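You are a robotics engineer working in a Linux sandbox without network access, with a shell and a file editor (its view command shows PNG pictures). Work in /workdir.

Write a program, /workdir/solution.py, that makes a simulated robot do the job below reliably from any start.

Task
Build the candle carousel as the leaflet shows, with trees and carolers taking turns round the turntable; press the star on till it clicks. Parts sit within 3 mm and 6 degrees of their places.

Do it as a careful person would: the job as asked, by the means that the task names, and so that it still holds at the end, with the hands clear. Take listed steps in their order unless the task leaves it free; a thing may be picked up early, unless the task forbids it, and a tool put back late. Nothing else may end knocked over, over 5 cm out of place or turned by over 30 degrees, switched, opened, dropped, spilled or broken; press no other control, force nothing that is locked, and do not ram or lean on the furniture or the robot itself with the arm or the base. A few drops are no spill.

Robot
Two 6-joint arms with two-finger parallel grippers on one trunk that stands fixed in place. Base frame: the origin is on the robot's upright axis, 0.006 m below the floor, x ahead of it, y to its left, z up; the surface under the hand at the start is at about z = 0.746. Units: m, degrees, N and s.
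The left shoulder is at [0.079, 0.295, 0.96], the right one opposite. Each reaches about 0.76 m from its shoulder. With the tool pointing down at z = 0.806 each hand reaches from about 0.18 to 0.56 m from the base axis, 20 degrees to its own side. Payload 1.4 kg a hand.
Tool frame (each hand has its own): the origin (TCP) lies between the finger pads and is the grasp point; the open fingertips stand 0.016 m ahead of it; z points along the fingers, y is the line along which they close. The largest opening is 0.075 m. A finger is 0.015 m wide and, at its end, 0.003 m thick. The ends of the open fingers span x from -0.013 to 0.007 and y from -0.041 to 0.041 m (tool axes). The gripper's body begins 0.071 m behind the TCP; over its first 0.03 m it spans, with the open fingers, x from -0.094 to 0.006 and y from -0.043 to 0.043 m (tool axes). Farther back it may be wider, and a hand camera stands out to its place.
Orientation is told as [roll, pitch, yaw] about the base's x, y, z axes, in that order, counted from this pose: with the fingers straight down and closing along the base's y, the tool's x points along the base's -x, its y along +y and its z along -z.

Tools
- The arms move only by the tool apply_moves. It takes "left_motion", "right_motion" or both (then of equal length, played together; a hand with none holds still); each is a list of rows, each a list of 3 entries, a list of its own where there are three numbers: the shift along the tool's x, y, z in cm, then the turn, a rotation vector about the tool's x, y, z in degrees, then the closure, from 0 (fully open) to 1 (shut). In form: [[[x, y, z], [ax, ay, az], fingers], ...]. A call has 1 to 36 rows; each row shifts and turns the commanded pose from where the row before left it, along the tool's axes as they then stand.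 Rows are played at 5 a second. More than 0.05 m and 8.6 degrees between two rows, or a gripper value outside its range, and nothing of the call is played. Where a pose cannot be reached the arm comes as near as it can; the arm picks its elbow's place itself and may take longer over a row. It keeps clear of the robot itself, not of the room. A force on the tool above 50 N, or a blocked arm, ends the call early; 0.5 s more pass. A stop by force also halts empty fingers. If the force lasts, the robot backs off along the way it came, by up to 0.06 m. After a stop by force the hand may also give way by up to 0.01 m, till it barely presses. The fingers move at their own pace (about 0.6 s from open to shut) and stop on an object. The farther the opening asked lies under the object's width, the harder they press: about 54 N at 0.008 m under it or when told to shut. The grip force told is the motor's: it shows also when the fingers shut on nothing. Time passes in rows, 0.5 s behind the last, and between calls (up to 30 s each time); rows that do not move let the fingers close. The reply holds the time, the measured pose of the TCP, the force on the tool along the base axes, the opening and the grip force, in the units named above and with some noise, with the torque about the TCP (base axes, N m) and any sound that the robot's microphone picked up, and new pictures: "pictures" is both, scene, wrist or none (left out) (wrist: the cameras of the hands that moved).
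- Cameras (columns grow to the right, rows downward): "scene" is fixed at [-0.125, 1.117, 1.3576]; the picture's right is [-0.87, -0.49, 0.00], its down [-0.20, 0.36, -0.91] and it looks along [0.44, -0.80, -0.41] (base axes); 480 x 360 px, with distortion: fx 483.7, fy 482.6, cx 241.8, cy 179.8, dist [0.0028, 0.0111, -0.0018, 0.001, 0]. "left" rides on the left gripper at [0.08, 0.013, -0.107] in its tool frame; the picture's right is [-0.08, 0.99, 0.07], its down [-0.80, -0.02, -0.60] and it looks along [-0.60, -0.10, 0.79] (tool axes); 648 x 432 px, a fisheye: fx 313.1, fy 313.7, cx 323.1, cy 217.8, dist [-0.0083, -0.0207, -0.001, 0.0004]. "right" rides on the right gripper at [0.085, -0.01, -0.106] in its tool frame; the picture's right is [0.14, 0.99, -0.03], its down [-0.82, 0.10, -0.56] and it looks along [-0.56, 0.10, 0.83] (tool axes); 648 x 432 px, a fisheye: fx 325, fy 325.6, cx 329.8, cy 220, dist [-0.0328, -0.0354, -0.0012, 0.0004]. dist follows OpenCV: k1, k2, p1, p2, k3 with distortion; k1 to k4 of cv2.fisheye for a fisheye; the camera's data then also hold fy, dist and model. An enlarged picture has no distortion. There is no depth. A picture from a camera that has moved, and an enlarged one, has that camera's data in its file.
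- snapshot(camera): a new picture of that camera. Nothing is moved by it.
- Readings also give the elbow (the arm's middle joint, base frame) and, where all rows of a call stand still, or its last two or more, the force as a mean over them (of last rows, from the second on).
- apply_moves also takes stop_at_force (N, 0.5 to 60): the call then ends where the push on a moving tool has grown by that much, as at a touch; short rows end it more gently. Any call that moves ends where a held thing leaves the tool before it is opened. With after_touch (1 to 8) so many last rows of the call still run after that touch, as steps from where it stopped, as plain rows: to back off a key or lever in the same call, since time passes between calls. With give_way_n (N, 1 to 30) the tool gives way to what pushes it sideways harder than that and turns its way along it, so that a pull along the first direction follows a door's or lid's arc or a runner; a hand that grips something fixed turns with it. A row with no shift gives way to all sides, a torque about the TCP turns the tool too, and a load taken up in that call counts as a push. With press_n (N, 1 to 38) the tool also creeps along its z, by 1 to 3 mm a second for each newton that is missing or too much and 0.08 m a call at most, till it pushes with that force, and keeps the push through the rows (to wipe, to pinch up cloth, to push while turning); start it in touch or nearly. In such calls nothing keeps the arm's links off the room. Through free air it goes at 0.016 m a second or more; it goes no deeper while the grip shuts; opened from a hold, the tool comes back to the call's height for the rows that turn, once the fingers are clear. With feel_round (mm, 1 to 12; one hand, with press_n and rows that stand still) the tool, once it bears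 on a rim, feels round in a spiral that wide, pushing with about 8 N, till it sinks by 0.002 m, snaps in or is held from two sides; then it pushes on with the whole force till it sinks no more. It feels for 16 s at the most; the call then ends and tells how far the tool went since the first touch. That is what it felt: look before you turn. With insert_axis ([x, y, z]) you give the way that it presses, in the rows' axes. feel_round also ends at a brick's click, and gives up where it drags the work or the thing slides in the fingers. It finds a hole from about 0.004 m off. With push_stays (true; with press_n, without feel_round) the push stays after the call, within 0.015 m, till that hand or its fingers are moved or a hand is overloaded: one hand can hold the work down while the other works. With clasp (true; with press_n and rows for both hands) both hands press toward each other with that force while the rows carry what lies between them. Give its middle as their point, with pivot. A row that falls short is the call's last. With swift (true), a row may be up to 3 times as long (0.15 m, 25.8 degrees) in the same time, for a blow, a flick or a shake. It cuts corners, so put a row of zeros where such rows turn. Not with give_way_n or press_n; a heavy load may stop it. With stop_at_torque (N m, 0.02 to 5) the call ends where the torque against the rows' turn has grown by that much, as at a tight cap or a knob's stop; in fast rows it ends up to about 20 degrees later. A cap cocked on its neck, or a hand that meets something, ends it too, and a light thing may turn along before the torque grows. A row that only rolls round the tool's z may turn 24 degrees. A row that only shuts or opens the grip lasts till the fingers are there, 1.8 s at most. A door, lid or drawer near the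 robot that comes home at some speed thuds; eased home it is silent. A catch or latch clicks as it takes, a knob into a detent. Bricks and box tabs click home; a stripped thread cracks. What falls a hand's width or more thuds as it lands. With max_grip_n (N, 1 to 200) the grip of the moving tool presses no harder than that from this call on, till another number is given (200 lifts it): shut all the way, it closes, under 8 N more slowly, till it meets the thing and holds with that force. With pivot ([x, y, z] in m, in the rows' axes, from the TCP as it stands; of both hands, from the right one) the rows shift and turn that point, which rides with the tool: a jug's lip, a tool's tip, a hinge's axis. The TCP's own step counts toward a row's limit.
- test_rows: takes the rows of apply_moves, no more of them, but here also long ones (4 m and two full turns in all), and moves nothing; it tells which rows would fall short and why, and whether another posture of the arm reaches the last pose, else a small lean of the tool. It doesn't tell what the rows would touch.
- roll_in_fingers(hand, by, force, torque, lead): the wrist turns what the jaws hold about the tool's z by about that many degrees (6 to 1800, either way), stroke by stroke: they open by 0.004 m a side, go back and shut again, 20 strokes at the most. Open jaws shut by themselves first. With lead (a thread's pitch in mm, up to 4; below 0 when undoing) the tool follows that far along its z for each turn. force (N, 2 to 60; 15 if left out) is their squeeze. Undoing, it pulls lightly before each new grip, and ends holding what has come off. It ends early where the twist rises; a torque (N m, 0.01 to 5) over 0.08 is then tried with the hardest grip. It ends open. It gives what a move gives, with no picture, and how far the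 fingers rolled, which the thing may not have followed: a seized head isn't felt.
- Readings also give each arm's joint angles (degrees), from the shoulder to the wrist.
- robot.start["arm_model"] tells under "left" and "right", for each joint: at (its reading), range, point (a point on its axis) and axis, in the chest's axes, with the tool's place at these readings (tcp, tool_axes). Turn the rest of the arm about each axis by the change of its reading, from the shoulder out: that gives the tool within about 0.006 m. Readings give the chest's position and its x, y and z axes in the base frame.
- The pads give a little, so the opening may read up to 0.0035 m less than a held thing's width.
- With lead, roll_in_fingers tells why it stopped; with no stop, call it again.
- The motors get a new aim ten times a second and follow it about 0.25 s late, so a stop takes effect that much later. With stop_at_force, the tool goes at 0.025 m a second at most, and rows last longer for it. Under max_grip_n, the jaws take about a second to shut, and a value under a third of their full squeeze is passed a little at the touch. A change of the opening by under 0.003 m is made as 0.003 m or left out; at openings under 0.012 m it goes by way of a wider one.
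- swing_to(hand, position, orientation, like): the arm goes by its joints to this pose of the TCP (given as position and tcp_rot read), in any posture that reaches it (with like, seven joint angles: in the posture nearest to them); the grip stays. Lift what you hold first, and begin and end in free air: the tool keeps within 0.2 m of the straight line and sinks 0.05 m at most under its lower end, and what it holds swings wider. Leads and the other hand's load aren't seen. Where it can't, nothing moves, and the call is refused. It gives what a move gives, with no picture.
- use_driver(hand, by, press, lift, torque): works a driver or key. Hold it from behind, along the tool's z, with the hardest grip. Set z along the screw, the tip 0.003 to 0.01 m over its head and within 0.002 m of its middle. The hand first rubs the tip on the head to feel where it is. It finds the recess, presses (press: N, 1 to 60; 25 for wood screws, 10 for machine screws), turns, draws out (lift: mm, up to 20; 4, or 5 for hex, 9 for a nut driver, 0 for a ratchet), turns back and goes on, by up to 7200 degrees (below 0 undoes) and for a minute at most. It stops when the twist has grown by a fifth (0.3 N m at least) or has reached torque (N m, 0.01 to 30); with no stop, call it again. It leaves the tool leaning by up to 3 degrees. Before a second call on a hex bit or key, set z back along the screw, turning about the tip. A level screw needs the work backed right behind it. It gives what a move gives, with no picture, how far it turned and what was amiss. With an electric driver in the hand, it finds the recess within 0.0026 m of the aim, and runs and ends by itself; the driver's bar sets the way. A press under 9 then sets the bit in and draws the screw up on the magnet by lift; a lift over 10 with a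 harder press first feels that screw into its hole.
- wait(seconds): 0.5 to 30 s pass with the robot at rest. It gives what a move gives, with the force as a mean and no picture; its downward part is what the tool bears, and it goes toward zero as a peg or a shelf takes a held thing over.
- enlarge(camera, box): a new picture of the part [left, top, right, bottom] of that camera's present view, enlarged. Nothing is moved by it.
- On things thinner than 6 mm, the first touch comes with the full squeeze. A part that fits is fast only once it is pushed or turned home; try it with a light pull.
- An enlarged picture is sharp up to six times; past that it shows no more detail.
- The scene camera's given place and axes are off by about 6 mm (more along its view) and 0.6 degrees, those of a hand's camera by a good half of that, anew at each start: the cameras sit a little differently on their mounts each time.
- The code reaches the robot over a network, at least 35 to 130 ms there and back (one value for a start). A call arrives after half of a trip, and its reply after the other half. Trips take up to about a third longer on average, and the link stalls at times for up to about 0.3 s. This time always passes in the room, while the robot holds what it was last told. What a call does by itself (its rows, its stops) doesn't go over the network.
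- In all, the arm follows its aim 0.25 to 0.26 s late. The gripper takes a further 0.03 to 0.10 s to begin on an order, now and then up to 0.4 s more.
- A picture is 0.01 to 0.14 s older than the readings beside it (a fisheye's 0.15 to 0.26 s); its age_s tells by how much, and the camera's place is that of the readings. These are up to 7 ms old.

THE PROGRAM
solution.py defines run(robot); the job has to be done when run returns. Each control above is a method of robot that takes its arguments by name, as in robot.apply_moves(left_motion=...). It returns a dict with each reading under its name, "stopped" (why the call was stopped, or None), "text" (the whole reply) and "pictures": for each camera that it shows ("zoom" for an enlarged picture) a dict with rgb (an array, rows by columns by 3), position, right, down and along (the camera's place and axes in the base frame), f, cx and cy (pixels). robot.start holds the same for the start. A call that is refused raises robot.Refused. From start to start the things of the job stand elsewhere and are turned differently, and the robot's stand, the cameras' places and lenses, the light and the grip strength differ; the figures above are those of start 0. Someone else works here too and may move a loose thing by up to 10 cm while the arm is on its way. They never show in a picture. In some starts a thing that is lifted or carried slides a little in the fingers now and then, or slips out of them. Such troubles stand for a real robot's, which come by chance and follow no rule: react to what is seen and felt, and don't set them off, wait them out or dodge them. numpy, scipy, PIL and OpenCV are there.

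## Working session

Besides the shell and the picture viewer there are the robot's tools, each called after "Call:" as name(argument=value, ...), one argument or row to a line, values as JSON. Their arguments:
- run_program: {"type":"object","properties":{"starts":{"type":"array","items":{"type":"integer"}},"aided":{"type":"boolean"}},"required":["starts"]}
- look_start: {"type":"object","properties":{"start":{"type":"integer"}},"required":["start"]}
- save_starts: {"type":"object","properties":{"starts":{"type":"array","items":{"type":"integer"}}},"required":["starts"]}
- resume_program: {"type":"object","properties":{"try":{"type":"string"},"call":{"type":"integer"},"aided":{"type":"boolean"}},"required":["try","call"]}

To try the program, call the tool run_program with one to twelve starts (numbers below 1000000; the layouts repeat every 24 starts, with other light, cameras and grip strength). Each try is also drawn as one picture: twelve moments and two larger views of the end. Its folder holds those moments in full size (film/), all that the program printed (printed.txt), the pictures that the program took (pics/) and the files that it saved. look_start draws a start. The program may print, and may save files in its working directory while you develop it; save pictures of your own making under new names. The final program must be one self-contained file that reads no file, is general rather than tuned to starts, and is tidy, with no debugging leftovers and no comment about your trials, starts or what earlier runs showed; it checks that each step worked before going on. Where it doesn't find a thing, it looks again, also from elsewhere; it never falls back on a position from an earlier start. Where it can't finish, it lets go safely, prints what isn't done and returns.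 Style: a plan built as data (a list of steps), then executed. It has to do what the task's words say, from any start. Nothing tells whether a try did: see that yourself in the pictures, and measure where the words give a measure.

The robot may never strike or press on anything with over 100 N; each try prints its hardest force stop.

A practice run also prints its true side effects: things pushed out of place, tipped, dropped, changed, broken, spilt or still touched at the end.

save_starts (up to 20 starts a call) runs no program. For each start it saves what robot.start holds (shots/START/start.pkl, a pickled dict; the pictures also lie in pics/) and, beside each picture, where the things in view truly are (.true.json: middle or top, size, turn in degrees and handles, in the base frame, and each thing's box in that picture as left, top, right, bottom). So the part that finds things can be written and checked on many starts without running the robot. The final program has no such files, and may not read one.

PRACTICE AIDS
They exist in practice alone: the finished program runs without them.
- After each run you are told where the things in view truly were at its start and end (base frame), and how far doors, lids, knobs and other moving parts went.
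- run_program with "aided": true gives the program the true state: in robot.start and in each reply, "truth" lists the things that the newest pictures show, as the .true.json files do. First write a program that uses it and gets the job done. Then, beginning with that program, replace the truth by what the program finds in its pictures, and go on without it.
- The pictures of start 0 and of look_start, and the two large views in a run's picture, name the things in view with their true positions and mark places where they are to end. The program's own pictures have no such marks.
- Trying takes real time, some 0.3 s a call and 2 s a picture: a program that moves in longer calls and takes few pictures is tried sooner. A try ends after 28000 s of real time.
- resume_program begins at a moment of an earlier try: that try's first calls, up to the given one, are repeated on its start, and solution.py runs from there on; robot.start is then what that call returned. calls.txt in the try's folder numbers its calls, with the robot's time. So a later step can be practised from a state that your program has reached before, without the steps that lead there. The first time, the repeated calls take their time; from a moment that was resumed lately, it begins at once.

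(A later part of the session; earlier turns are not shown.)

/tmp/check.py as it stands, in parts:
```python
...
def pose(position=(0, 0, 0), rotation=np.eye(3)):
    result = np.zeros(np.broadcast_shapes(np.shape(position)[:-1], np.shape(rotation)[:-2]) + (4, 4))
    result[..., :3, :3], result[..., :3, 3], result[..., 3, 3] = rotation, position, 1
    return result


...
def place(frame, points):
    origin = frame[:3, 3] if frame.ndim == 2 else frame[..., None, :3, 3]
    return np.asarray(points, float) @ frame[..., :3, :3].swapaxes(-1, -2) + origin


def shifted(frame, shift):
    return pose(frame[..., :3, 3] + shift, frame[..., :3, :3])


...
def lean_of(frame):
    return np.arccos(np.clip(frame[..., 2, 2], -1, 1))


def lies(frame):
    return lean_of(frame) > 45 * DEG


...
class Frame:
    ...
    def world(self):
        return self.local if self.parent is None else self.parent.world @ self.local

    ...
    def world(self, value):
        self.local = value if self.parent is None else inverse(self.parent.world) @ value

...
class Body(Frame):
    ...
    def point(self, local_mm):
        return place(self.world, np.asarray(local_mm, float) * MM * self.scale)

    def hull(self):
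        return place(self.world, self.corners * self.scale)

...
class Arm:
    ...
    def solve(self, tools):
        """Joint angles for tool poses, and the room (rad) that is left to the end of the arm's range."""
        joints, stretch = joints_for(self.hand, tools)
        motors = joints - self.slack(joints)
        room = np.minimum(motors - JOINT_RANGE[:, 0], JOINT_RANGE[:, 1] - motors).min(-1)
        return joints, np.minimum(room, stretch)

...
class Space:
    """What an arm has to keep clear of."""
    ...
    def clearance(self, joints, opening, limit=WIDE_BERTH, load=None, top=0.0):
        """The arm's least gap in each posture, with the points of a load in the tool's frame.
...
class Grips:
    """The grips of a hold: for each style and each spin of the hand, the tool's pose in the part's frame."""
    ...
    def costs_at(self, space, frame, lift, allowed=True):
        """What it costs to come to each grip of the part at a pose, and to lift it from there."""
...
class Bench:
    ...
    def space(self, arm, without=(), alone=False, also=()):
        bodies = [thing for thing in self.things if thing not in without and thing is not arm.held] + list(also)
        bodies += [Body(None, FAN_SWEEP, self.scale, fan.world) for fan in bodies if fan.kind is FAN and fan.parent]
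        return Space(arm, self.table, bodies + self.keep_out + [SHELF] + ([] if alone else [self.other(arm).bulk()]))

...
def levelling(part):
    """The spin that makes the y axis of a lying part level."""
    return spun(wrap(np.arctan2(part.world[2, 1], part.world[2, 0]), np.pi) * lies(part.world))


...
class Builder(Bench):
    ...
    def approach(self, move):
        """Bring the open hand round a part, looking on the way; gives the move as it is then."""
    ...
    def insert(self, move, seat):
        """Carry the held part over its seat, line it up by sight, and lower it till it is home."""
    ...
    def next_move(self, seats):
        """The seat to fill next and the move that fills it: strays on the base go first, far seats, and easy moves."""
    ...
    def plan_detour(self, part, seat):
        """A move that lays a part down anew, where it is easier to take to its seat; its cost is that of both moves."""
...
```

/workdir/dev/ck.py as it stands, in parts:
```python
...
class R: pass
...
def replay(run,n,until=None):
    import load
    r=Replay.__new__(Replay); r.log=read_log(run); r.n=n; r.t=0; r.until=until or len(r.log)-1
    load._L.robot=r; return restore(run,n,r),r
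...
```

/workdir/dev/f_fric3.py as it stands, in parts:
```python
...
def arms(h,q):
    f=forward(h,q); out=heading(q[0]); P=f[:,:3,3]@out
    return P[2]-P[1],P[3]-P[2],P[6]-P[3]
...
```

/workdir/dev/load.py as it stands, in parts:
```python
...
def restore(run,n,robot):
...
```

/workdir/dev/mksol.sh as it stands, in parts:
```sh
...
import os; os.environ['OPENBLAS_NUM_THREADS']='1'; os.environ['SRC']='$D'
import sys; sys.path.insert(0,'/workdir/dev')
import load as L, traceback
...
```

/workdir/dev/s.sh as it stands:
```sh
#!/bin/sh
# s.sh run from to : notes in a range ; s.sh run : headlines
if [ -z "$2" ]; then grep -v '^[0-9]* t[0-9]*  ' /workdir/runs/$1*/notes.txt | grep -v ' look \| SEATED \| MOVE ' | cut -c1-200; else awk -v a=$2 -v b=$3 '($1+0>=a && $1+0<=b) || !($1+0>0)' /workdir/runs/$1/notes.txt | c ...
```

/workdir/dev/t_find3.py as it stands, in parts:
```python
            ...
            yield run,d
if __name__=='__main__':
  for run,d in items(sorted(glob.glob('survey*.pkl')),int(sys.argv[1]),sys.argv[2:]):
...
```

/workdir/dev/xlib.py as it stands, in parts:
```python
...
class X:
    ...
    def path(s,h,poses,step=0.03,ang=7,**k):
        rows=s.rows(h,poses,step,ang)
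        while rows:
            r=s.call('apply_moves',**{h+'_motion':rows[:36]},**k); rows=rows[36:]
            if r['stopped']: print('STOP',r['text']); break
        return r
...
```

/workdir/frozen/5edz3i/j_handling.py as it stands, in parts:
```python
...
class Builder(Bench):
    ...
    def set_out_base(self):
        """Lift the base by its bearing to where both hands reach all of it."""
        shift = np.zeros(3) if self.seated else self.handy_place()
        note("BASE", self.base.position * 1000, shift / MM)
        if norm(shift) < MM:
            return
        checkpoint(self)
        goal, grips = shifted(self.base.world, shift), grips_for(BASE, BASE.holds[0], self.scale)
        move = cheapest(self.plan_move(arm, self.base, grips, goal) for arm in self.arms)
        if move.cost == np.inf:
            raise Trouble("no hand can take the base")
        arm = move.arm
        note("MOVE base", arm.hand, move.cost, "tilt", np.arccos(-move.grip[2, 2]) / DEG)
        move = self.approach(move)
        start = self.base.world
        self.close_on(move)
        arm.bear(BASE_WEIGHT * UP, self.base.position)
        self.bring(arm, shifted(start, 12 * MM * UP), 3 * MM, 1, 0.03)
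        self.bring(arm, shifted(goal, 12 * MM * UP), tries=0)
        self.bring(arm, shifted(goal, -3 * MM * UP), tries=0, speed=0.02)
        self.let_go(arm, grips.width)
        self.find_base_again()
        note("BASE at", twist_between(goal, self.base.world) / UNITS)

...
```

View /tmp/m.png

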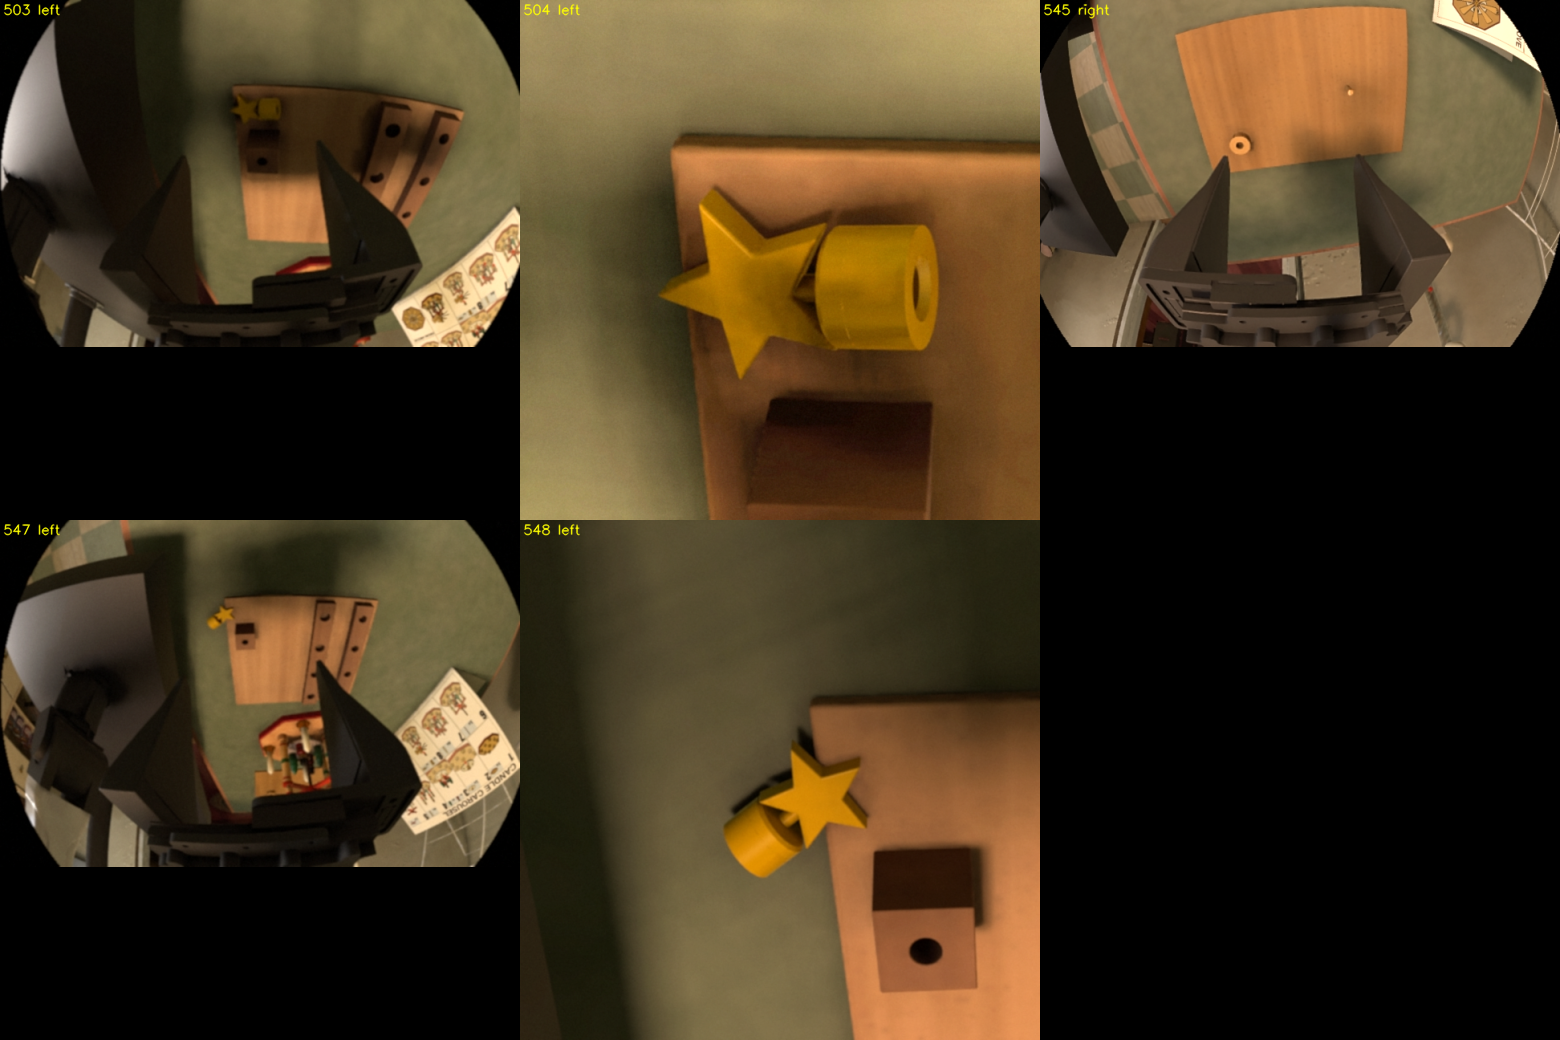

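```bash
cd /workdir && cat src/f_arms.py; cat dev/t_star.py; cat dev/ck.py
```

```text
# ---------------------------------------------------------------- the arms

WIDEST = 0.075
MOST_ROWS = 36
FINGER = np.array([[16, -5.3, 0, 3], [-8.2, -26.8, 0.6, 6.7], [-55, -66, 3.6, 25.7], [-66, -96, 3.6, 28]])
HAND_BALLS = np.array([(x, y, -80, 17) for x in (-4, -24, -44, -64, -84) for y in (-33, -11, 11, 33)]
                      + [(-44, 0, z, 36) for z in (-105, -135, -165, -195)]
                      + [(x, 0, -115, 13) for x in (0, 15, 30, 45, 60)]) * MM
LINK_BALLS = {0: [(0, 0, -60, 50), (10, 0, 0, 55)],
              1: [(0, 0, 55, 45), (0, 0, 110, 42), (0, 0, 160, 42), (0, 0, 210, 45), (0, 0, 264, 55)],
              2: [(x, 0, 60, 45) for x in (45, 95, 145, 195, 245)],
              3: [(40, 0, -20, 40), (68, 0, -74, 48)]}
PALM = box((-98, 10), (-70, 70), (-100, -60))
SHELF = Body(None, [box((-80, 160), (-432, 432), (798, 862))])
STIFFNESS = np.array([80, 80, 80, 10, 10, 10])
FRICTION = np.array([0.15, 0.32, 0.22, 0.18, 0.21, 0.15]) * DEG
BACKLASH = np.array([0.14, 0, 0, 0, 0.07, 0.1]) * DEG
TOUCH = 3.0
USUAL_ERRORS = np.array([0, 0, 0, 0, 0, 0, 0.8, 0.15]) * DEG
ERROR_SPREAD = np.array([0.5, 0.6, 0.8, 2.2, 2, 1.5, 0.4, 0.15]) * DEG


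@lru_cache(64)
def finger_solids(opening_mm):
    """The fingers' three pieces each; the rows of FINGER are z, rear x, inner y and outer y."""
    return [Block([(x, side * (opening_mm / 2 + y), z) for z, rear, *faces in rows for x in (rear, 6.5) for y in faces])
            for rows in zip(FINGER, FINGER[1:]) for side in (-1, 1)]


@lru_cache(64)
def finger_balls(opening_mm):
    balls = []
    for z in (13.5, 8, 2, -5, -13, -22, -33, -46, -62):
        rear, inner, outer = (np.interp(-z, -FINGER[:, 0], column) for column in FINGER.T[1:])
        radius = (outer - inner) / 2 + 0.8
        for x in np.linspace(rear + 0.7 * radius, 6.5 - 0.7 * radius, int((6.5 - rear) / (radius + 5)) + 1):
            balls += [(x, side * (opening_mm + inner + outer) / 2, z, radius) for side in (-1, 1)]
    return np.array(balls) * MM


def gripper(tool, opening):
    return Body(None, finger_solids(round(opening / MM, 1)) + [PALM], parent=tool)


class Arm:
    """One arm: its readings, its commands, and where its tool truly is.

    Joint angles are true ones unless they are called the motors'.
    """

    def __init__(self, robot, hand):
        self.robot, self.hand = robot, hand
        self.errors, self.drift = USUAL_ERRORS.copy(), np.zeros(6)
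        self.held, self.grasp, self.heard = None, pose(), ""
        self.play_taken, self.strain = np.zeros((2, 6))
        self.motors = self.motors_in(robot.start)
        self.read(robot.start)
        self.aim, self.asked_opening = self.motors, self.opening
        self.camera_data = robot.start["pictures"][hand]
        self.mount = inverse(tool_pose(hand, self.motors)) @ camera_pose(self.camera_data)

    def slack(self, motors):
        """What the true joint angles have over the motors': offsets and the wrist's droop."""
        result = np.zeros_like(motors) + self.errors[:6] + self.drift
        result[..., 3] -= self.errors[6] * np.sin(motors[..., 1:4].sum(-1))
        result[..., 4] -= self.errors[7] * np.tanh(motors[..., 4] / 0.15)
        return result

    def motors_in(self, reply):
        axes = Rotation.from_euler("xyz", reply[f"{self.hand}_tcp_rot"], degrees=True).as_matrix() @ FINGERS_DOWN
        return joints_for(self.hand, pose(reply[f"{self.hand}_position"], axes))[0]

    def note_motors(self, motors):
        self.play_taken = np.clip(self.play_taken + motors - self.motors, -BACKLASH, BACKLASH)
        self.motors = motors

    def read(self, reply):
        self.note_motors(self.motors_in(reply))
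        self.opening = reply[f"{self.hand}_opening"]
        self.force = np.array(reply[f"{self.hand}_contact_force"])
        self.refresh()

    def refresh(self):
        self.joints = self.motors + self.slack(self.motors) - self.play_taken
        self.tool = Frame(tool_pose(self.hand, self.joints))
        if self.held:
            self.held.parent = self.tool

    def trust_tool(self):
        """Take the tool's frame, as a fit has left it, to be true."""
        joints = joints_for(self.hand, self.tool.world)[0]
        self.drift, self.joints = self.drift + joints - self.joints, joints

    def solve(self, tools):
        """Joint angles for tool poses, and the room (rad) that is left to the end of the arm's range."""
        joints, stretch = joints_for(self.hand, tools)
        motors = joints - self.slack(joints)
        room = np.minimum(motors - JOINT_RANGE[:, 0], JOINT_RANGE[:, 1] - motors).min(-1)
        return joints, np.minimum(room, stretch)

    def hand_balls(self, opening):
        camera = np.r_[place(self.mount, [0, 0, -0.012]), 0.026]
        return np.r_[finger_balls(round(opening / MM)), HAND_BALLS, [camera]]

    def balls(self, joints, opening, links=(2, 3), load=None):
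        """Centres and radii of balls round the hand, these links, and points of a load in the tool's frame."""
        frames = forward(self.hand, joints)
        sets = [(6, self.hand_balls(opening))] + [(k, np.array(LINK_BALLS[k]) * MM) for k in links]
        if load is not None:
            sets.append((6, np.c_[load, np.full(len(load), 2 * MM)]))
        centres = np.concatenate([place(frames[..., k, :, :], balls[:, :3]) for k, balls in sets], -2)
        return centres, np.concatenate([balls[:, 3] for _, balls in sets])

    def own_gap(self, joints):
        """How far the fingertips and the camera stay from the arm's own foot and upper arm."""
        frames = forward(self.hand, joints)
        tips = place(frames[..., 6, :, :], [self.mount[:3, 3], (0, 0.03, 0), (0, -0.03, 0)])
        gaps = []
        for k in (0, 1):
            balls = np.array(LINK_BALLS[k]) * MM
            centres = place(frames[..., k, :, :], balls[:, :3])
            gaps.append((norm(tips[..., None, :] - centres[..., None, :, :]) - balls[:, 3]).min((-1, -2)))
        return np.minimum(*gaps) - 0.03

    def bulk(self, joints=None, opening=None):
        joints = self.joints if joints is None else joints
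        return Body(None, [Balls(*self.balls(joints, opening or self.opening, LINK_BALLS))])

    def load(self):
        return None if self.held is None else place(self.held.local, self.held.skeleton())

    def sweep(self, goals):
        """Bodies that stand for the room that the arm needs at these postures and on its way to the first."""
        way = np.linspace(self.joints, goals[0], 4)
        raised = self.solve(shifted(tool_pose(self.hand, way), 0.09 * UP))[0]
        return [self.bulk(joints, WIDEST) for joints in np.r_[goals[1:], way, raised]]

    def rests(self):
        """Postures to wait in, each farther out to the side than the one before."""
        side = np.sign(SHOULDER[self.hand][1])
        first = self.solve(hand_pose((0.34, side * 0.3, 1.01), -side * 35 * DEG, 20 * DEG))[0]
        return first + np.outer((0, 25 * DEG, 50 * DEG), (side, 0, 0, 0, 0, 0))

    def outlook(self, tool):
        """A stand-in for the picture that the camera takes with the open hand at this frame."""
        return Picture(self.camera_data, Frame(self.mount, tool), [gripper(tool, WIDEST), SHELF])

    def picture(self, points=None):
        """A picture from the hand's camera; with points, an enlarged one that just takes them in."""
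        whole = self.outlook(self.tool)
        if points is None:
            data = self.robot.snapshot(camera=self.hand)["pictures"][self.hand]
        else:
            pixels = np.clip(whole.pixels(points), 0, whole.size)
            side = int(np.clip(np.ptp(pixels, axis=0).max() + 30, 108, 360))
            corner = np.clip((pixels.max(0) + pixels.min(0) - side) / 2, 0, whole.size - 1 - side).astype(int)
            window = [*corner.tolist(), *(corner + side).tolist()]
            data = self.robot.enlarge(camera=self.hand, box=window)["pictures"]["zoom"]
        return Picture(data, whole.camera, [gripper(self.tool, self.opening), SHELF])

    def send(self, aims, openings):
        """Play one call's rows. Rows count from the last aim, so what is taken for that is corrected afterwards."""
        tools = tool_pose(self.hand, np.r_[[self.aim], aims])
        rows = [[(100 * step[:3, 3]).tolist(), (turn_of(step[:3, :3]) / DEG).tolist(), float(ramp(opening, WIDEST, 0))]
                for step, opening in zip(inverse(tools[:-1]) @ tools[1:], openings)]
        reply = self.robot.apply_moves(**{f"{self.hand}_motion": rows})
        for aim in aims - self.strain:
            self.note_motors(np.clip(self.motors, aim - FRICTION, aim + FRICTION))
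        expected, force = tool_pose(self.hand, self.motors), self.force
        self.read(reply)
        self.heard += str(reply.get("heard") or "")
        if reply["stopped"]:
            self.aim, self.strain = self.motors, np.zeros(6)
            raise Trouble(f"the {self.hand} arm was {reply['stopped']}")
        in_free_air = norm([force, self.force]).max() < TOUCH
        surprise = twist_between(expected, tool_pose(self.hand, self.motors)) * in_free_air
        gains = np.maximum(np.repeat([0.25, 0.12], 3), ramp(norm(surprise[:3]), 5 * MM, 12 * MM))
        self.aim = joints_for(self.hand, nudged(tools[-1], gains * surprise))[0]

    def play(self, targets, last_opening=None):
        """Take the motors to these angles, a row each, with aims that make up for friction and backlash."""
        aims, lead = [], 0
        for target, before in zip(targets, [self.motors - self.play_taken, *targets]):
            lead = np.clip(lead + (target - before) / (0.12 * DEG), -1, 1)
            aims.append(target + self.strain + lead * (FRICTION + BACKLASH) + (1 - np.abs(lead)) * self.play_taken)
        while aims:
            rows = [self.aim]
            while aims and len(rows) <= MOST_ROWS:
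                pieces = 1 + int(self.lengths([rows[-1], aims[0]])[0] / 0.046)
                rows.append(aims.pop(0) if pieces == 1 else rows[-1] + (aims[0] - rows[-1]) / pieces)
            openings = [self.asked_opening] * len(rows)
            if last_opening is not None and not aims:
                self.asked_opening = openings[-1] = last_opening
            self.send(np.array(rows[1:]), openings[1:])

    def lengths(self, path):
        """The length of each step of a path of joint angles, with turns counted as lengths too."""
        tools = tool_pose(self.hand, path)
        steps = inverse(tools[:-1]) @ tools[1:]
        return np.maximum(norm(steps[:, :3, 3]), 0.34 * norm(turn_of(steps[:, :3, :3])))

    def follow(self, legs, speeds):
        """Go along legs of joint angles, each begun and ended gently."""
        targets = [self.motors - self.play_taken]
        for leg, speed in zip(legs, speeds):
            corners = np.r_[targets[-1:], self.motors_for(np.atleast_2d(leg))]
            fine = np.concatenate([np.linspace(a, b, 12) for a, b in zip(corners, corners[1:])])
            rows = np.r_[0, np.cumsum(self.lengths(fine) / (speed / 5) + 1e-9)]
            shares = np.r_[0.45, np.ones(int(np.ceil(max(rows[-1] - 0.9, 0)))), 0.45]
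            marks = np.cumsum(shares) * rows[-1] / shares.sum()
            targets += list(np.stack([np.interp(marks, rows, column) for column in fine.T], 1))
        self.play(targets[1:] + targets[-1:])

    def motors_for(self, joints):
        return joints - self.slack(joints - self.slack(joints))

    def glide(self, goal, speed=0.06):
        """Take the tool along a straight line to a pose."""
        twist = twist_between(self.tool.world, goal)
        tools = np.array([nudged(self.tool.world, share * twist) for share in np.linspace(0.125, 1, 8)])
        self.follow([self.solve(tools)[0]], [speed])

    def miss(self, goal, points):
        """How far points of the tool are from where they would be at the goal; heights count less."""
        return norm((place(goal, points) - place(self.tool.world, points)) * [1, 1, 0.4]).max()

    def home_in(self, goal, points=(0, 0, 0), tolerance=MM, tries=4):
        """Aim anew till these points of the tool are where they would be at the goal."""
        for _ in range(tries):
            if self.miss(goal, points) > tolerance:
                self.play([self.motors_for(self.solve(goal)[0])] * 2)

    def bear(self, force, point):
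        """From the next move on, wind the joints' springs up so that they exert a force at a point."""
        self.strain = jacobian(self.hand, self.joints, point)[:3].T @ force / STIFFNESS

    def set_fingers(self, opening, push=0.0):
        """Move the fingers while the hand pushes on what it touches with just this force, downward."""
        self.bear(-push * UP, self.tool.position)
        self.play([self.motors - self.play_taken] * 3, opening)
        self.strain = np.zeros(6)
from t_plan import *
runs=[r for r in D if len(sys.argv)<3 or r[9:] in sys.argv[2:]]
for run in runs[int(sys.argv[1])::2]:
    B=scene(run); B.base.world=shifted(B.base.world,B.handy_place())
    st=[t for t in B.things if t.kind is STAR]
    if not st: print(run[9:],'none'); continue
    st=st[0]
    B.things=[t for t in B.things if t.kind in (BASE,RACK,STAR)]
    for step in PLAN[4:11]:
        for s in step.seats:
            b=Body(s.kind,s.kind.solids,B.scale,B.pose_of(s)); b.ride_on(B.bearer(s)); B.things.append(b)
    W=st.world; rack=[t for t in B.things if t.kind is RACK][0]
    msg=f"{run[9:]} pos {np.round(st.middle[:2],3)} rack {np.round(rack.own(st.middle)/MM)} lean {lean_of(W)/DEG:.0f} head {np.arctan2(W[1,2],W[0,2])/DEG:.0f} base {np.round(B.base.position[:2],2)}"
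    for a in B.arms:
        sp=B.space(a,[st],alone=True)
        msg+=f" {a.hand[0]}"
        for h in STAR.holds:
            g=grips_for(STAR,h,B.scale); msg+=f" {(g.costs+g.costs_at(sp,W@levelling(st),40*MM)).min():.1f}"
    m=B.move_to_seat([st],TOP); msg+=f' direct {m.cost:.1f} h{m.grips.hold.heights[0]}'
    if m.cost>AWKWARD: d=B.plan_detour(st,TOP); msg+=f' detour {d.cost:.1f} '+('h%d'%d.grips.hold.heights[0] if d.grips else '')
    print(msg,flush=True)
from viz import *
class R: pass
def at(run,n,calls):
    """state at checkpoint n, and the pictures of these calls as seen from the arms in that state"""
    B=restore(run,n,R()); L=read_log(run); P=[]
    for i in calls:
        _,k,rep,*_=L[i]; a=B.arms[k['camera']=='right']; d=list(rep['pictures'].values())[0]; d=dict(d,rgb=cv2.imread(d['file'])[...,::-1].copy())
        o=B.other(a); P.append(Picture(d,Frame(a.mount,a.tool),[gripper(a.tool,a.opening),SHELF,o.bulk(),gripper(o.tool,o.opening)]))
    return B,P
def replay(run,n,until=None):
    import load
    r=Replay.__new__(Replay); r.log=read_log(run); r.n=n; r.t=0; r.until=until or len(r.log)-1
    load._L.robot=r; return restore(run,n,r),r
def pictures_of(B,run,a,b):
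    """pictures of calls a..b, with the arms as read then"""
    L=read_log(run); P=[]
    for i in range(max(1,a-3),b+1):
        n,k,rep,*_=L[i]
        if n=='apply_moves':
            for arm in B.arms: arm.read(rep)
        elif i>=a:
            arm=B.arms[k['camera']=='right']; d=list(rep['pictures'].values())[0]; d=dict(d,rgb=cv2.imread(d['file'])[...,::-1].copy())
            o=B.other(arm); P.append(Picture(d,Frame(arm.mount,arm.tool),[gripper(arm.tool,arm.opening),SHELF,o.bulk(),gripper(o.tool,o.opening)])); P[-1].call=i
    return P
```

```bash
cd /workdir && for r in $(ls -d runs/0[12][0-9]_start* runs/03*_start* | sed 's#runs/##'); do sh dev/s.sh $r 0 2000 200 2>/dev/null | awk -v r=$r '/STAGE star|MOVE star|STAGE tree|STAGE caroler/{h=$0; f=1} f&&/ closed /{split(h,a," "); print r, a[3],a[4],a[5],a[6],a[length(a)], "->", $4, $6; f=0}' | grep -E "STAGE" ; done | tail -70
```

```text
018_start2 STAGE star 8.74 3.92 3.92 -> 15.30 17.02
022_start2 STAGE star left 7.53 inf -> 26.50 27.45
022_start28 STAGE tree left 5.08 inf -> 21.10 22.56
022_start28 STAGE star left 5.27 6.71 -> 27.50 27.96
022_start28 STAGE star left 7.22 7.33 -> 15.00 27.96
022_start28 STAGE star left 7.24 7.71 -> 39.80 40.28
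022_start30 STAGE star left 8.85 inf -> 41.80 41.74
022_start30 STAGE star left 6.72 inf -> 28.20 28.97
022_start42 STAGE caroler left 4.96 inf -> 20.20 21.76
022_start42 STAGE star left 6.37 12.11 -> 44.10 43.84
022_start42 STAGE star left 7.10 8.11 -> 18.10 30.43
022_start44 STAGE tree left 4.49 inf -> 23.20 25.07
022_start44 STAGE star left 7.10 inf -> 40.40 44.76
026_start55 STAGE star left 5.26 (9) -> 15.80 20.85
026_start56 STAGE star left 12.70 (9) -> 15.60 21.51
026_start57 STAGE star left 6.41 (9) -> 20.40 21.45
026_start58 STAGE star left 7.36 (21.60) -> 40.70 40.71
026_start58 STAGE star left 5.36 (9) -> 16.00 21.07
026_start59 STAGE star left 6.90 (9) -> 19.00 21.58
026_start60 STAGE star left 6.00 (21.60) -> 41.00 41.01
028_start63 STAGE star left 4.81 (9) -> 18.40 20.73
028_start67 STAGE star left 6.50 (9) -> 16.20 21.23
028_start69 STAGE star left 6.14 (9) -> 17.50 20.58
028_start70 STAGE caroler left 7.82 (25) -> 47.60 48.73
028_start70 STAGE star left 5.14 (9) -> 16.00 21.44
029_start65 STAGE caroler left 13.80 19) -> 18.50 20.29
029_start66 STAGE star left 5.76 (9) -> 23.00 22.67
029_start68 STAGE star left 14.48 (21.60) -> 40.60 44.86
029_start71 STAGE star left 17.72 (21.60) -> 39.70 39.83
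029_start71 STAGE star left 6.72 (9) -> 15.80 20.62
030_start73 STAGE star left 5.67 (9) -> 21.30 20.51
030_start74 STAGE star left 5.74 (9) -> 21.50 20.45
030_start75 STAGE star left 7.42 (21.60) -> 40.30 41.16
030_start89 STAGE caroler left 7.81 19) -> 18.30 20.10
030_start89 STAGE star left 7.08 (9) -> 17.00 20.96
030_start95 STAGE star left 12.85 (21.60) -> 27.50 39.97
```

```bash
cd /workdir/dev && cat > /tmp/t1.py <<'E'
import sys; sys.path.insert(0,'/workdir/dev')
from ck import *
RUN='030_start95'
B,r=replay(RUN,501,508)
seat,move=B.next_move([TOP]); d=B.plan_detour(move.part,TOP)
print(d.cost); m=B.approach(d); st=m.part; a=m.arm
print('star',st.world.round(3), 'scale',B.scale,'table',B.table)
print('tool',a.tool.world.round(3))
tips=place(a.tool.world,np.array([(x,s*a.opening/2,0.016) for s in(-1,1) for x in(-0.005,0.006)]))
print('tips world',(tips/MM).round(1)); print('tips in star',(st.own(tips)/MM).round(1))
print('star tip',(st.point([(2.77,0,43.3),(-2.77,0,43.3),(9.1,0,0),(-9.1,0,0)])/MM).round(1))
rack=[t for t in B.things if t.kind is RACK][0]; print('rack',rack.world.round(3),(rack.own(tips)/MM).round(1))
E
python /tmp/t1.py 2>&1 | tail -40; grep -i -E "star|rack" /workdir/runs/030_start95/*.txt | head -5 | cut -c1-300; ls /workdir/runs/030_start95 | grep -v ck_
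```

```text
12.849837792196993
503 t842   near [0.8 -0.6 1.1 -0.0 -0.1 -0.0] ()
504 t842   close star [0.7 -0.2 0.7 0.1 -3.2 1.4] (0.93)
505 t844  approach [-0.7 -0.2 -1.1 -0.1 0.3 -0.0] [-0.7 -0.2 -1.1 -0.1 0.3 -0.0] open 47.60
506 t846  approach [0.4 0.8 0.8 0.2 0.1 -0.0] [0.4 0.8 0.8 0.2 0.1 -0.0] open 47.60
507 t848  approach [0.3 0.4 -1.7 -0.2 0.1 -0.1] [0.3 0.5 -1.5 -0.2 0.1 -0.1] open 47.50
star [[ 0.2   0.32 -0.93  0.23]
 [ 0.05 -0.95 -0.32  0.34]
 [-0.98  0.02 -0.21  0.75]
 [ 0.    0.    0.    1.  ]] scale 0.9405432807149736 table 0.7339731120412203
tool [[-0.28  0.96 -0.01  0.21]
 [ 0.94  0.27 -0.21  0.34]
 [-0.2  -0.06 -0.98  0.76]
 [ 0.    0.    0.    1.  ]]
tips world [[192.7 326.6 747.3]
 [189.7 336.9 745.1]
 [238.4 339.4 744.3]
 [235.3 349.8 742.1]]
tips in star [[-4.7  4.2 47.3]
 [-2.5 -7.3 47.3]
 [ 8.8  6.7 -1.3]
 [11.  -4.8 -1.3]]
star tip [[196.4 331.8 741.1]
 [195.3 331.6 746.2]
 [235.3 345.1 743.7]
 [231.8 344.2 760.4]]
rack [[ 0.98 -0.18  0.    0.32]
 [ 0.18  0.98 -0.01  0.27]
 [-0.    0.01  1.    0.73]
 [ 0.    0.    0.    1.  ]] [[-116.9   87.3   12. ]
 [-118.1   98.7    9.6]
 [ -66.7   91.8    8.8]
 [ -67.9  103.1    6.4]]
/workdir/runs/030_start95/notes.txt:501 t824 STAGE star left 12.85 for inf hold (21.60)
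/workdir/runs/030_start95/notes.txt:504 t842   close star [0.7 -0.2 0.7 0.1 -3.2 1.4] (0.93)
/workdir/runs/030_start95/notes.txt:510 t852 TROUBLE put the star on the fan : the fingers missed the star 
/workdir/runs/030_start95/notes.txt:545 t918 stock 10 ((star 0.99)) ()
/workdir/runs/030_start95/notes.txt:548 t926   close star [-2.6 -1.8 -4.9 8.4 3.6 2.4] (0.79)
calls.txt
film
film.png
notes.txt
pics
printed.txt
rec.pkl
solution.py
```

```bash
cd /workdir/dev && cat > t_why.py <<'E'
from ck import *
def why(B,part,a,h,top_n=6,room_=FINGER_ROOM):
    g=Grips(part.kind,h,B.scale); frame=part.world@levelling(part); space=B.space(a,[part],alone=True)
    tools, top = frame @ g.tools, place(frame, g.body.hull())[:, 2].min() * lies(frame)
    tips = [(x, side * (g.width + room_) / 2, 16 * MM) for x in (-5 * MM, 6 * MM) for side in (-1, 1)]
    depths = np.maximum(top - place(tools, tips)[..., 2].min(-1), 0)
    ok=(depths<4*MM)&np.isfinite(g.costs)&(tools[...,2,2]<0.3)
    idx=np.argwhere(ok); T=tools[ok]
    st=[T@pose(-UP*s*h.stand_off) for s in (0,1,0.2,0.45,0.7)]+[shifted(T,s*0.04*UP) for s in (0,0.4,1)]
    J,room=a.solve(np.array(st)); k=room.min(0)>0.0
    print(a.hand,h.heights,h.width,'allowed',ok.sum(),'reach at grip',(room[0]>0).sum(),'reach all',k.sum(),'best cost',(g.costs+g.costs_at(space,frame,40*MM)).min().round(2))
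    if not k.any(): return
    J,T,idx,room=J[:,k],T[k],idx[k],room[:,k]
    op=g.width+np.repeat([room_,0],[5,3])
    G=np.array([space.clearance(j,o,0.03,top=top) for j,o in zip(J,op)])
    S=np.array([Space(a,0,[SHELF]).clearance(j,o,0.03) for j,o in zip(J,op)])
    for i in np.argsort(-G.min(0))[:top_n]:
        print('   spin',idx[i][1]*15,'z',T[i][:3,2].round(2),'y',T[i][:3,1].round(2),'gaps',(G[:,i]/MM).round(0),'shelf/own',(S[:,i].min()/MM).round(0),'room',room[:,i].min().round(2))
if __name__=='__main__':
    B=restore(sys.argv[1],int(sys.argv[2]),R()); st=[t for t in B.things if t.kind is STAR][0]
    print(st.middle, lean_of(st.world)/DEG, B.arms[0].errors/DEG)
    for a in B.arms:
        for h in STAR.holds: why(B,st,a,h,3)
E
python t_why.py 030_start95 501; python t_why.py 030_start95 548; cat ../src/b_arm.py
```

```text
[0.21 0.34 0.75] 98.76907397041094 [ 2.44  1.51 -1.24  4.88 -0.28 -0.68  0.69 -0.19]
left (30,) 29.5 allowed 134 reach at grip 44 reach all 17 best cost inf
   spin 180 z [-0.35 -0.11 -0.93] y [-0.3   0.95  0.  ] gaps [-8. 22. -2.  2. 20. -8.  2. 11.] shelf/own -8.0 room 0.63
   spin 180 z [-0.47 -0.15 -0.87] y [-0.3   0.95  0.  ] gaps [-5. -8. -2.  1. -1. -2.  2. 10.] shelf/own 10.0 room 0.51
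   spin 180 z [-0.22 -0.07 -0.97] y [-0.3   0.95  0.  ] gaps [-13.  22.  -2.   4.  21. -13.   2.  11.] shelf/own -13.0 room 0.63
left (9,) 22 allowed 352 reach at grip 118 reach all 68 best cost 11.37
   spin 195 z [-0.28 -0.32 -0.9 ] y [-0.25  0.93 -0.26] gaps [ 1. 26.  5. 13. 20.  1.  3. 17.] shelf/own 1.0 room 0.56
   spin 210 z [-0.36 -0.53 -0.77] y [-0.19  0.85 -0.49] gaps [ 1. 30.  6. 14. 27.  1.  3. 12.] shelf/own 2.0 room 0.35
   spin 180 z [-0.35 -0.11 -0.93] y [-0.3   0.95  0.  ] gaps [-0.  3.  3.  6.  7.  4.  8. 14.] shelf/own 11.0 room 0.59
left (21.6,) 42.5 allowed 1378 reach at grip 749 reach all 606 best cost 4.24
   spin 105 z [-0.13 -0.03 -0.99] y [-0.99 -0.03  0.13] gaps [ 7. 21. 10. 11. 15.  7. 11. 11.] shelf/own 8.0 room 0.45
   spin 105 z [-0.14  0.1  -0.99] y [-0.99 -0.07  0.13] gaps [ 7. 21.  7.  8. 14.  6. 10. 12.] shelf/own 7.0 room 0.4
   spin 105 z [-0.13 -0.17 -0.98] y [-0.99  0.01  0.13] gaps [ 6. 19. 11. 13. 16.  6. 10. 12.] shelf/own 9.0 room 0.51
right (30,) 29.5 allowed 134 reach at grip 0 reach all 0 best cost inf
right (9,) 22 allowed 352 reach at grip 8 reach all 8 best cost inf
   spin 165 z [ 0.68  0.41 -0.61] y [-0.33  0.91  0.26] gaps [-34. -47. -41. -45. -46. -34. -44. -44.] shelf/own -47.0 room 0.02
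   spin 165 z [ 0.76  0.41 -0.5 ] y [-0.33  0.91  0.26] gaps [-40. -52. -47. -43. -47. -40. -42. -41.] shelf/own -52.0 room 0.15
   spin 165 z [ 0.83  0.4  -0.38] y [-0.33  0.91  0.26] gaps [-55. -50. -61. -55. -57. -55. -49. -39.] shelf/own -61.0 room 0.23
right (21.6,) 42.5 allowed 1378 reach at grip 144 reach all 91 best cost inf
   spin 105 z [-0.06  0.71 -0.7 ] y [-0.99 -0.14 -0.05] gaps [-4.  6. -4. -1.  2. -3.  1.  4.] shelf/own -4.0 room 0.22
   spin 120 z [-0.02  0.74 -0.67] y [-1.    0.02  0.05] gaps [-0.  4. -1. -2.  3. -5. -1.  6.] shelf/own 2.0 room 0.35
   spin 90 z [-0.28  0.73 -0.62] y [-0.91 -0.4  -0.07] gaps [-7. 15.  2.  6. 10. -7.  3. 11.] shelf/own 2.0 room 0.22
[0.2  0.33 0.74] 88.20827427070819 [ 2.44  1.51 -1.24  4.88 -0.28 -0.68  0.69 -0.19]
left (30,) 29.5 allowed 276 reach at grip 123 reach all 103 best cost inf
   spin 180 z [-0.36 -0.39 -0.85] y [-0.73  0.68 -0.  ] gaps [-4. 30.  3. 10. 16. -4.  4.  8.] shelf/own 4.0 room 0.55
   spin 195 z [-0.45 -0.14 -0.88] y [-0.71  0.65  0.26] gaps [-6.  2. -2.  1.  8. -4.  2.  4.] shelf/own 17.0 room 0.57
   spin 180 z [-0.44 -0.47 -0.76] y [-0.73  0.68 -0.  ] gaps [-6. 30.  2. 12. 19. -6.  4.  9.] shelf/own 17.0 room 0.42
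left (9,) 22 allowed 306 reach at grip 151 reach all 132 best cost inf
   spin 180 z [-0.44 -0.47 -0.76] y [-0.73  0.68 -0.  ] gaps [-6. 30. -1.  3. 11. -7.  2.  3.] shelf/own 4.0 room 0.47
   spin 180 z [-0.44 -0.47 -0.76] y [-0.73  0.68 -0.  ] gaps [-9. 21. -4.  1.  8. -9. -1.  4.] shelf/own 1.0 room 0.5
   spin 180 z [-0.36 -0.39 -0.85] y [-0.73  0.68 -0.  ] gaps [-9. 30. -2.  1. 12. -9.  2.  4.] shelf/own -9.0 room 0.59
left (21.6,) 42.5 allowed 2034 reach at grip 1038 reach all 852 best cost inf
   spin 90 z [-0.28  0.3  -0.91] y [0.68 0.73 0.03] gaps [-4. 30.  3.  6. 12. -4. -0. 12.] shelf/own -1.0 room 0.57
   spin 75 z [-0.21 -0.12 -0.97] y [ 0.82  0.51 -0.25] gaps [-4. 26.  0.  9. 19. -4. -1. 10.] shelf/own 6.0 room 0.44
   spin 75 z [-0.24  0.18 -0.95] y [ 0.82  0.56 -0.1 ] gaps [-4. 30.  0.  3. 11. -4. -4.  9.] shelf/own 11.0 room 0.48
right (30,) 29.5 allowed 276 reach at grip 40 reach all 29 best cost inf
   spin 195 z [ 0.37  0.66 -0.65] y [-0.71  0.65  0.26] gaps [-27. -47. -33. -40. -42. -27. -30. -42.] shelf/own -47.0 room 0.58
   spin 180 z [ 0.51  0.54 -0.67] y [-0.73  0.68 -0.  ] gaps [-33. -46. -36. -45. -48. -33. -36. -40.] shelf/own -48.0 room 0.12
   spin 180 z [ 0.57  0.6  -0.56] y [-0.73  0.68 -0.  ] gaps [-45. -48. -45. -44. -49. -45. -38. -42.] shelf/own -49.0 room 0.44
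right (9,) 22 allowed 306 reach at grip 43 reach all 30 best cost inf
   spin 180 z [ 0.51  0.54 -0.67] y [-0.73  0.68 -0.  ] gaps [-41. -47. -44. -45. -48. -41. -41. -41.] shelf/own -48.0 room 0.35
   spin 195 z [ 0.37  0.66 -0.65] y [-0.71  0.65  0.26] gaps [-33. -47. -37. -49. -46. -33. -41. -42.] shelf/own -49.0 room 0.81
   spin 195 z [ 0.45  0.71 -0.54] y [-0.71  0.65  0.26] gaps [-46. -50. -42. -46. -47. -46. -38. -41.] shelf/own -50.0 room 0.91
right (21.6,) 42.5 allowed 2034 reach at grip 144 reach all 122 best cost inf
   spin 240 z [-0.33  0.68 -0.65] y [-0.92 -0.39  0.06] gaps [-10.   9.  -5.  -5.  -1. -10.  -3.   7.] shelf/own -1.0 room 0.09
   spin 240 z [-0.2   0.73 -0.66] y [-0.96 -0.29 -0.03] gaps [-12.   6.  -9.  -9.  -3. -13.  -7.  -3.] shelf/own -12.0 room 0.39
   spin 90 z [-0.35  0.55 -0.75] y [0.74 0.66 0.14] gaps [-14.  15.  -2.  -0.   6. -13.  -2.   4.] shelf/own 10.0 room 0.01


# ---------------------------------------------------------------- arm kinematics

SHOULDER = {"left": np.array([0.06, 0.3, 0.96]), "right": np.array([0.06, -0.3, 0.96])}
JOINT_AXES = np.eye(3)[[2, 1, 1, 1, 0, 2]]
LINKS = np.array([[20, 0, 0], [0, 0, 264], [245, 0, 60], [0, 0, -74], [0, 0, 0], [-44, 0, -166.3]]) * MM
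WRIST = -LINKS[3:].sum(0) @ FINGERS_DOWN
JOINT_RANGE = np.array([[-148, 148], [-88, 118], [-88, 85], [-178, -2], [-88, 88], [-118, 118]]) * DEG


def forward(hand, joints):
    """The six joint frames and, last, the tool's pose."""
    joints = np.asarray(joints, float)
    frame, frames = pose(SHOULDER[hand]), []
    for k, (axis, link) in enumerate(zip(JOINT_AXES, LINKS)):
        skew, angle = np.pad(np.cross(np.eye(3), axis), (0, 1)), joints[..., k, None, None]
        frames.append(frame @ (np.eye(4) + np.sin(angle) * skew + (1 - np.cos(angle)) * (skew @ skew)))
        frame = frames[-1] @ pose(link)
    return np.stack(frames + [frame @ pose(rotation=FINGERS_DOWN)], -3)


def tool_pose(hand, joints):
    return forward(hand, joints)[..., 6, :, :]


def jacobian(hand, joints, point):
    """The twist at a point of the tool for a turn of each joint, as columns."""
    frames = forward(hand, joints)[:6]
    axes = np.einsum("jab,jb->ja", frames[:, :3, :3], JOINT_AXES)
    return np.c_[np.cross(axes, point - frames[:, :3, 3]), axes].T


def joints_for(hand, tools):
    """Elbow-up joint angles for tool poses, and a measure of how far the arm stays from full stretch."""
    axes = tools[..., :3, :3] @ FINGERS_DOWN
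    wrist = tools[..., :3, 3] - axes @ LINKS[5] - SHOULDER[hand]
    swing = np.arctan2(wrist[..., 1], wrist[..., 0])
    out, side = heading(swing), heading(swing + np.pi / 2)
    back = axes[..., 2]
    pitch = np.arctan2((back * out).sum(-1), back[..., 2])
    roll = -np.arcsin(np.clip((back * side).sum(-1), -1, 1))
    ahead = out * np.cos(pitch)[..., None] - UP * np.sin(pitch)[..., None]
    spin = np.arctan2(-(ahead * axes[..., 1]).sum(-1), (ahead * axes[..., 0]).sum(-1))
    far = norm(wrist[..., :2]) - LINKS[0, 0] - LINKS[3, 2] * np.sin(pitch)
    high = wrist[..., 2] - LINKS[3, 2] * np.cos(pitch)
    upper, fore = norm(LINKS[1]), norm(LINKS[2])
    cosine = (far ** 2 + high ** 2 - upper ** 2 - fore ** 2) / (2 * upper * fore)
    bend = np.arccos(np.clip(cosine, -1, 1))
    lift = np.arctan2(far, high) - np.arctan2(fore * np.sin(bend), upper + fore * np.cos(bend))
    elbow = bend - np.arctan2(LINKS[2, 0], LINKS[2, 2])
    return np.stack([swing, lift, elbow, pitch - lift - elbow, roll, spin], -1), (0.95 - cosine) * 2
```

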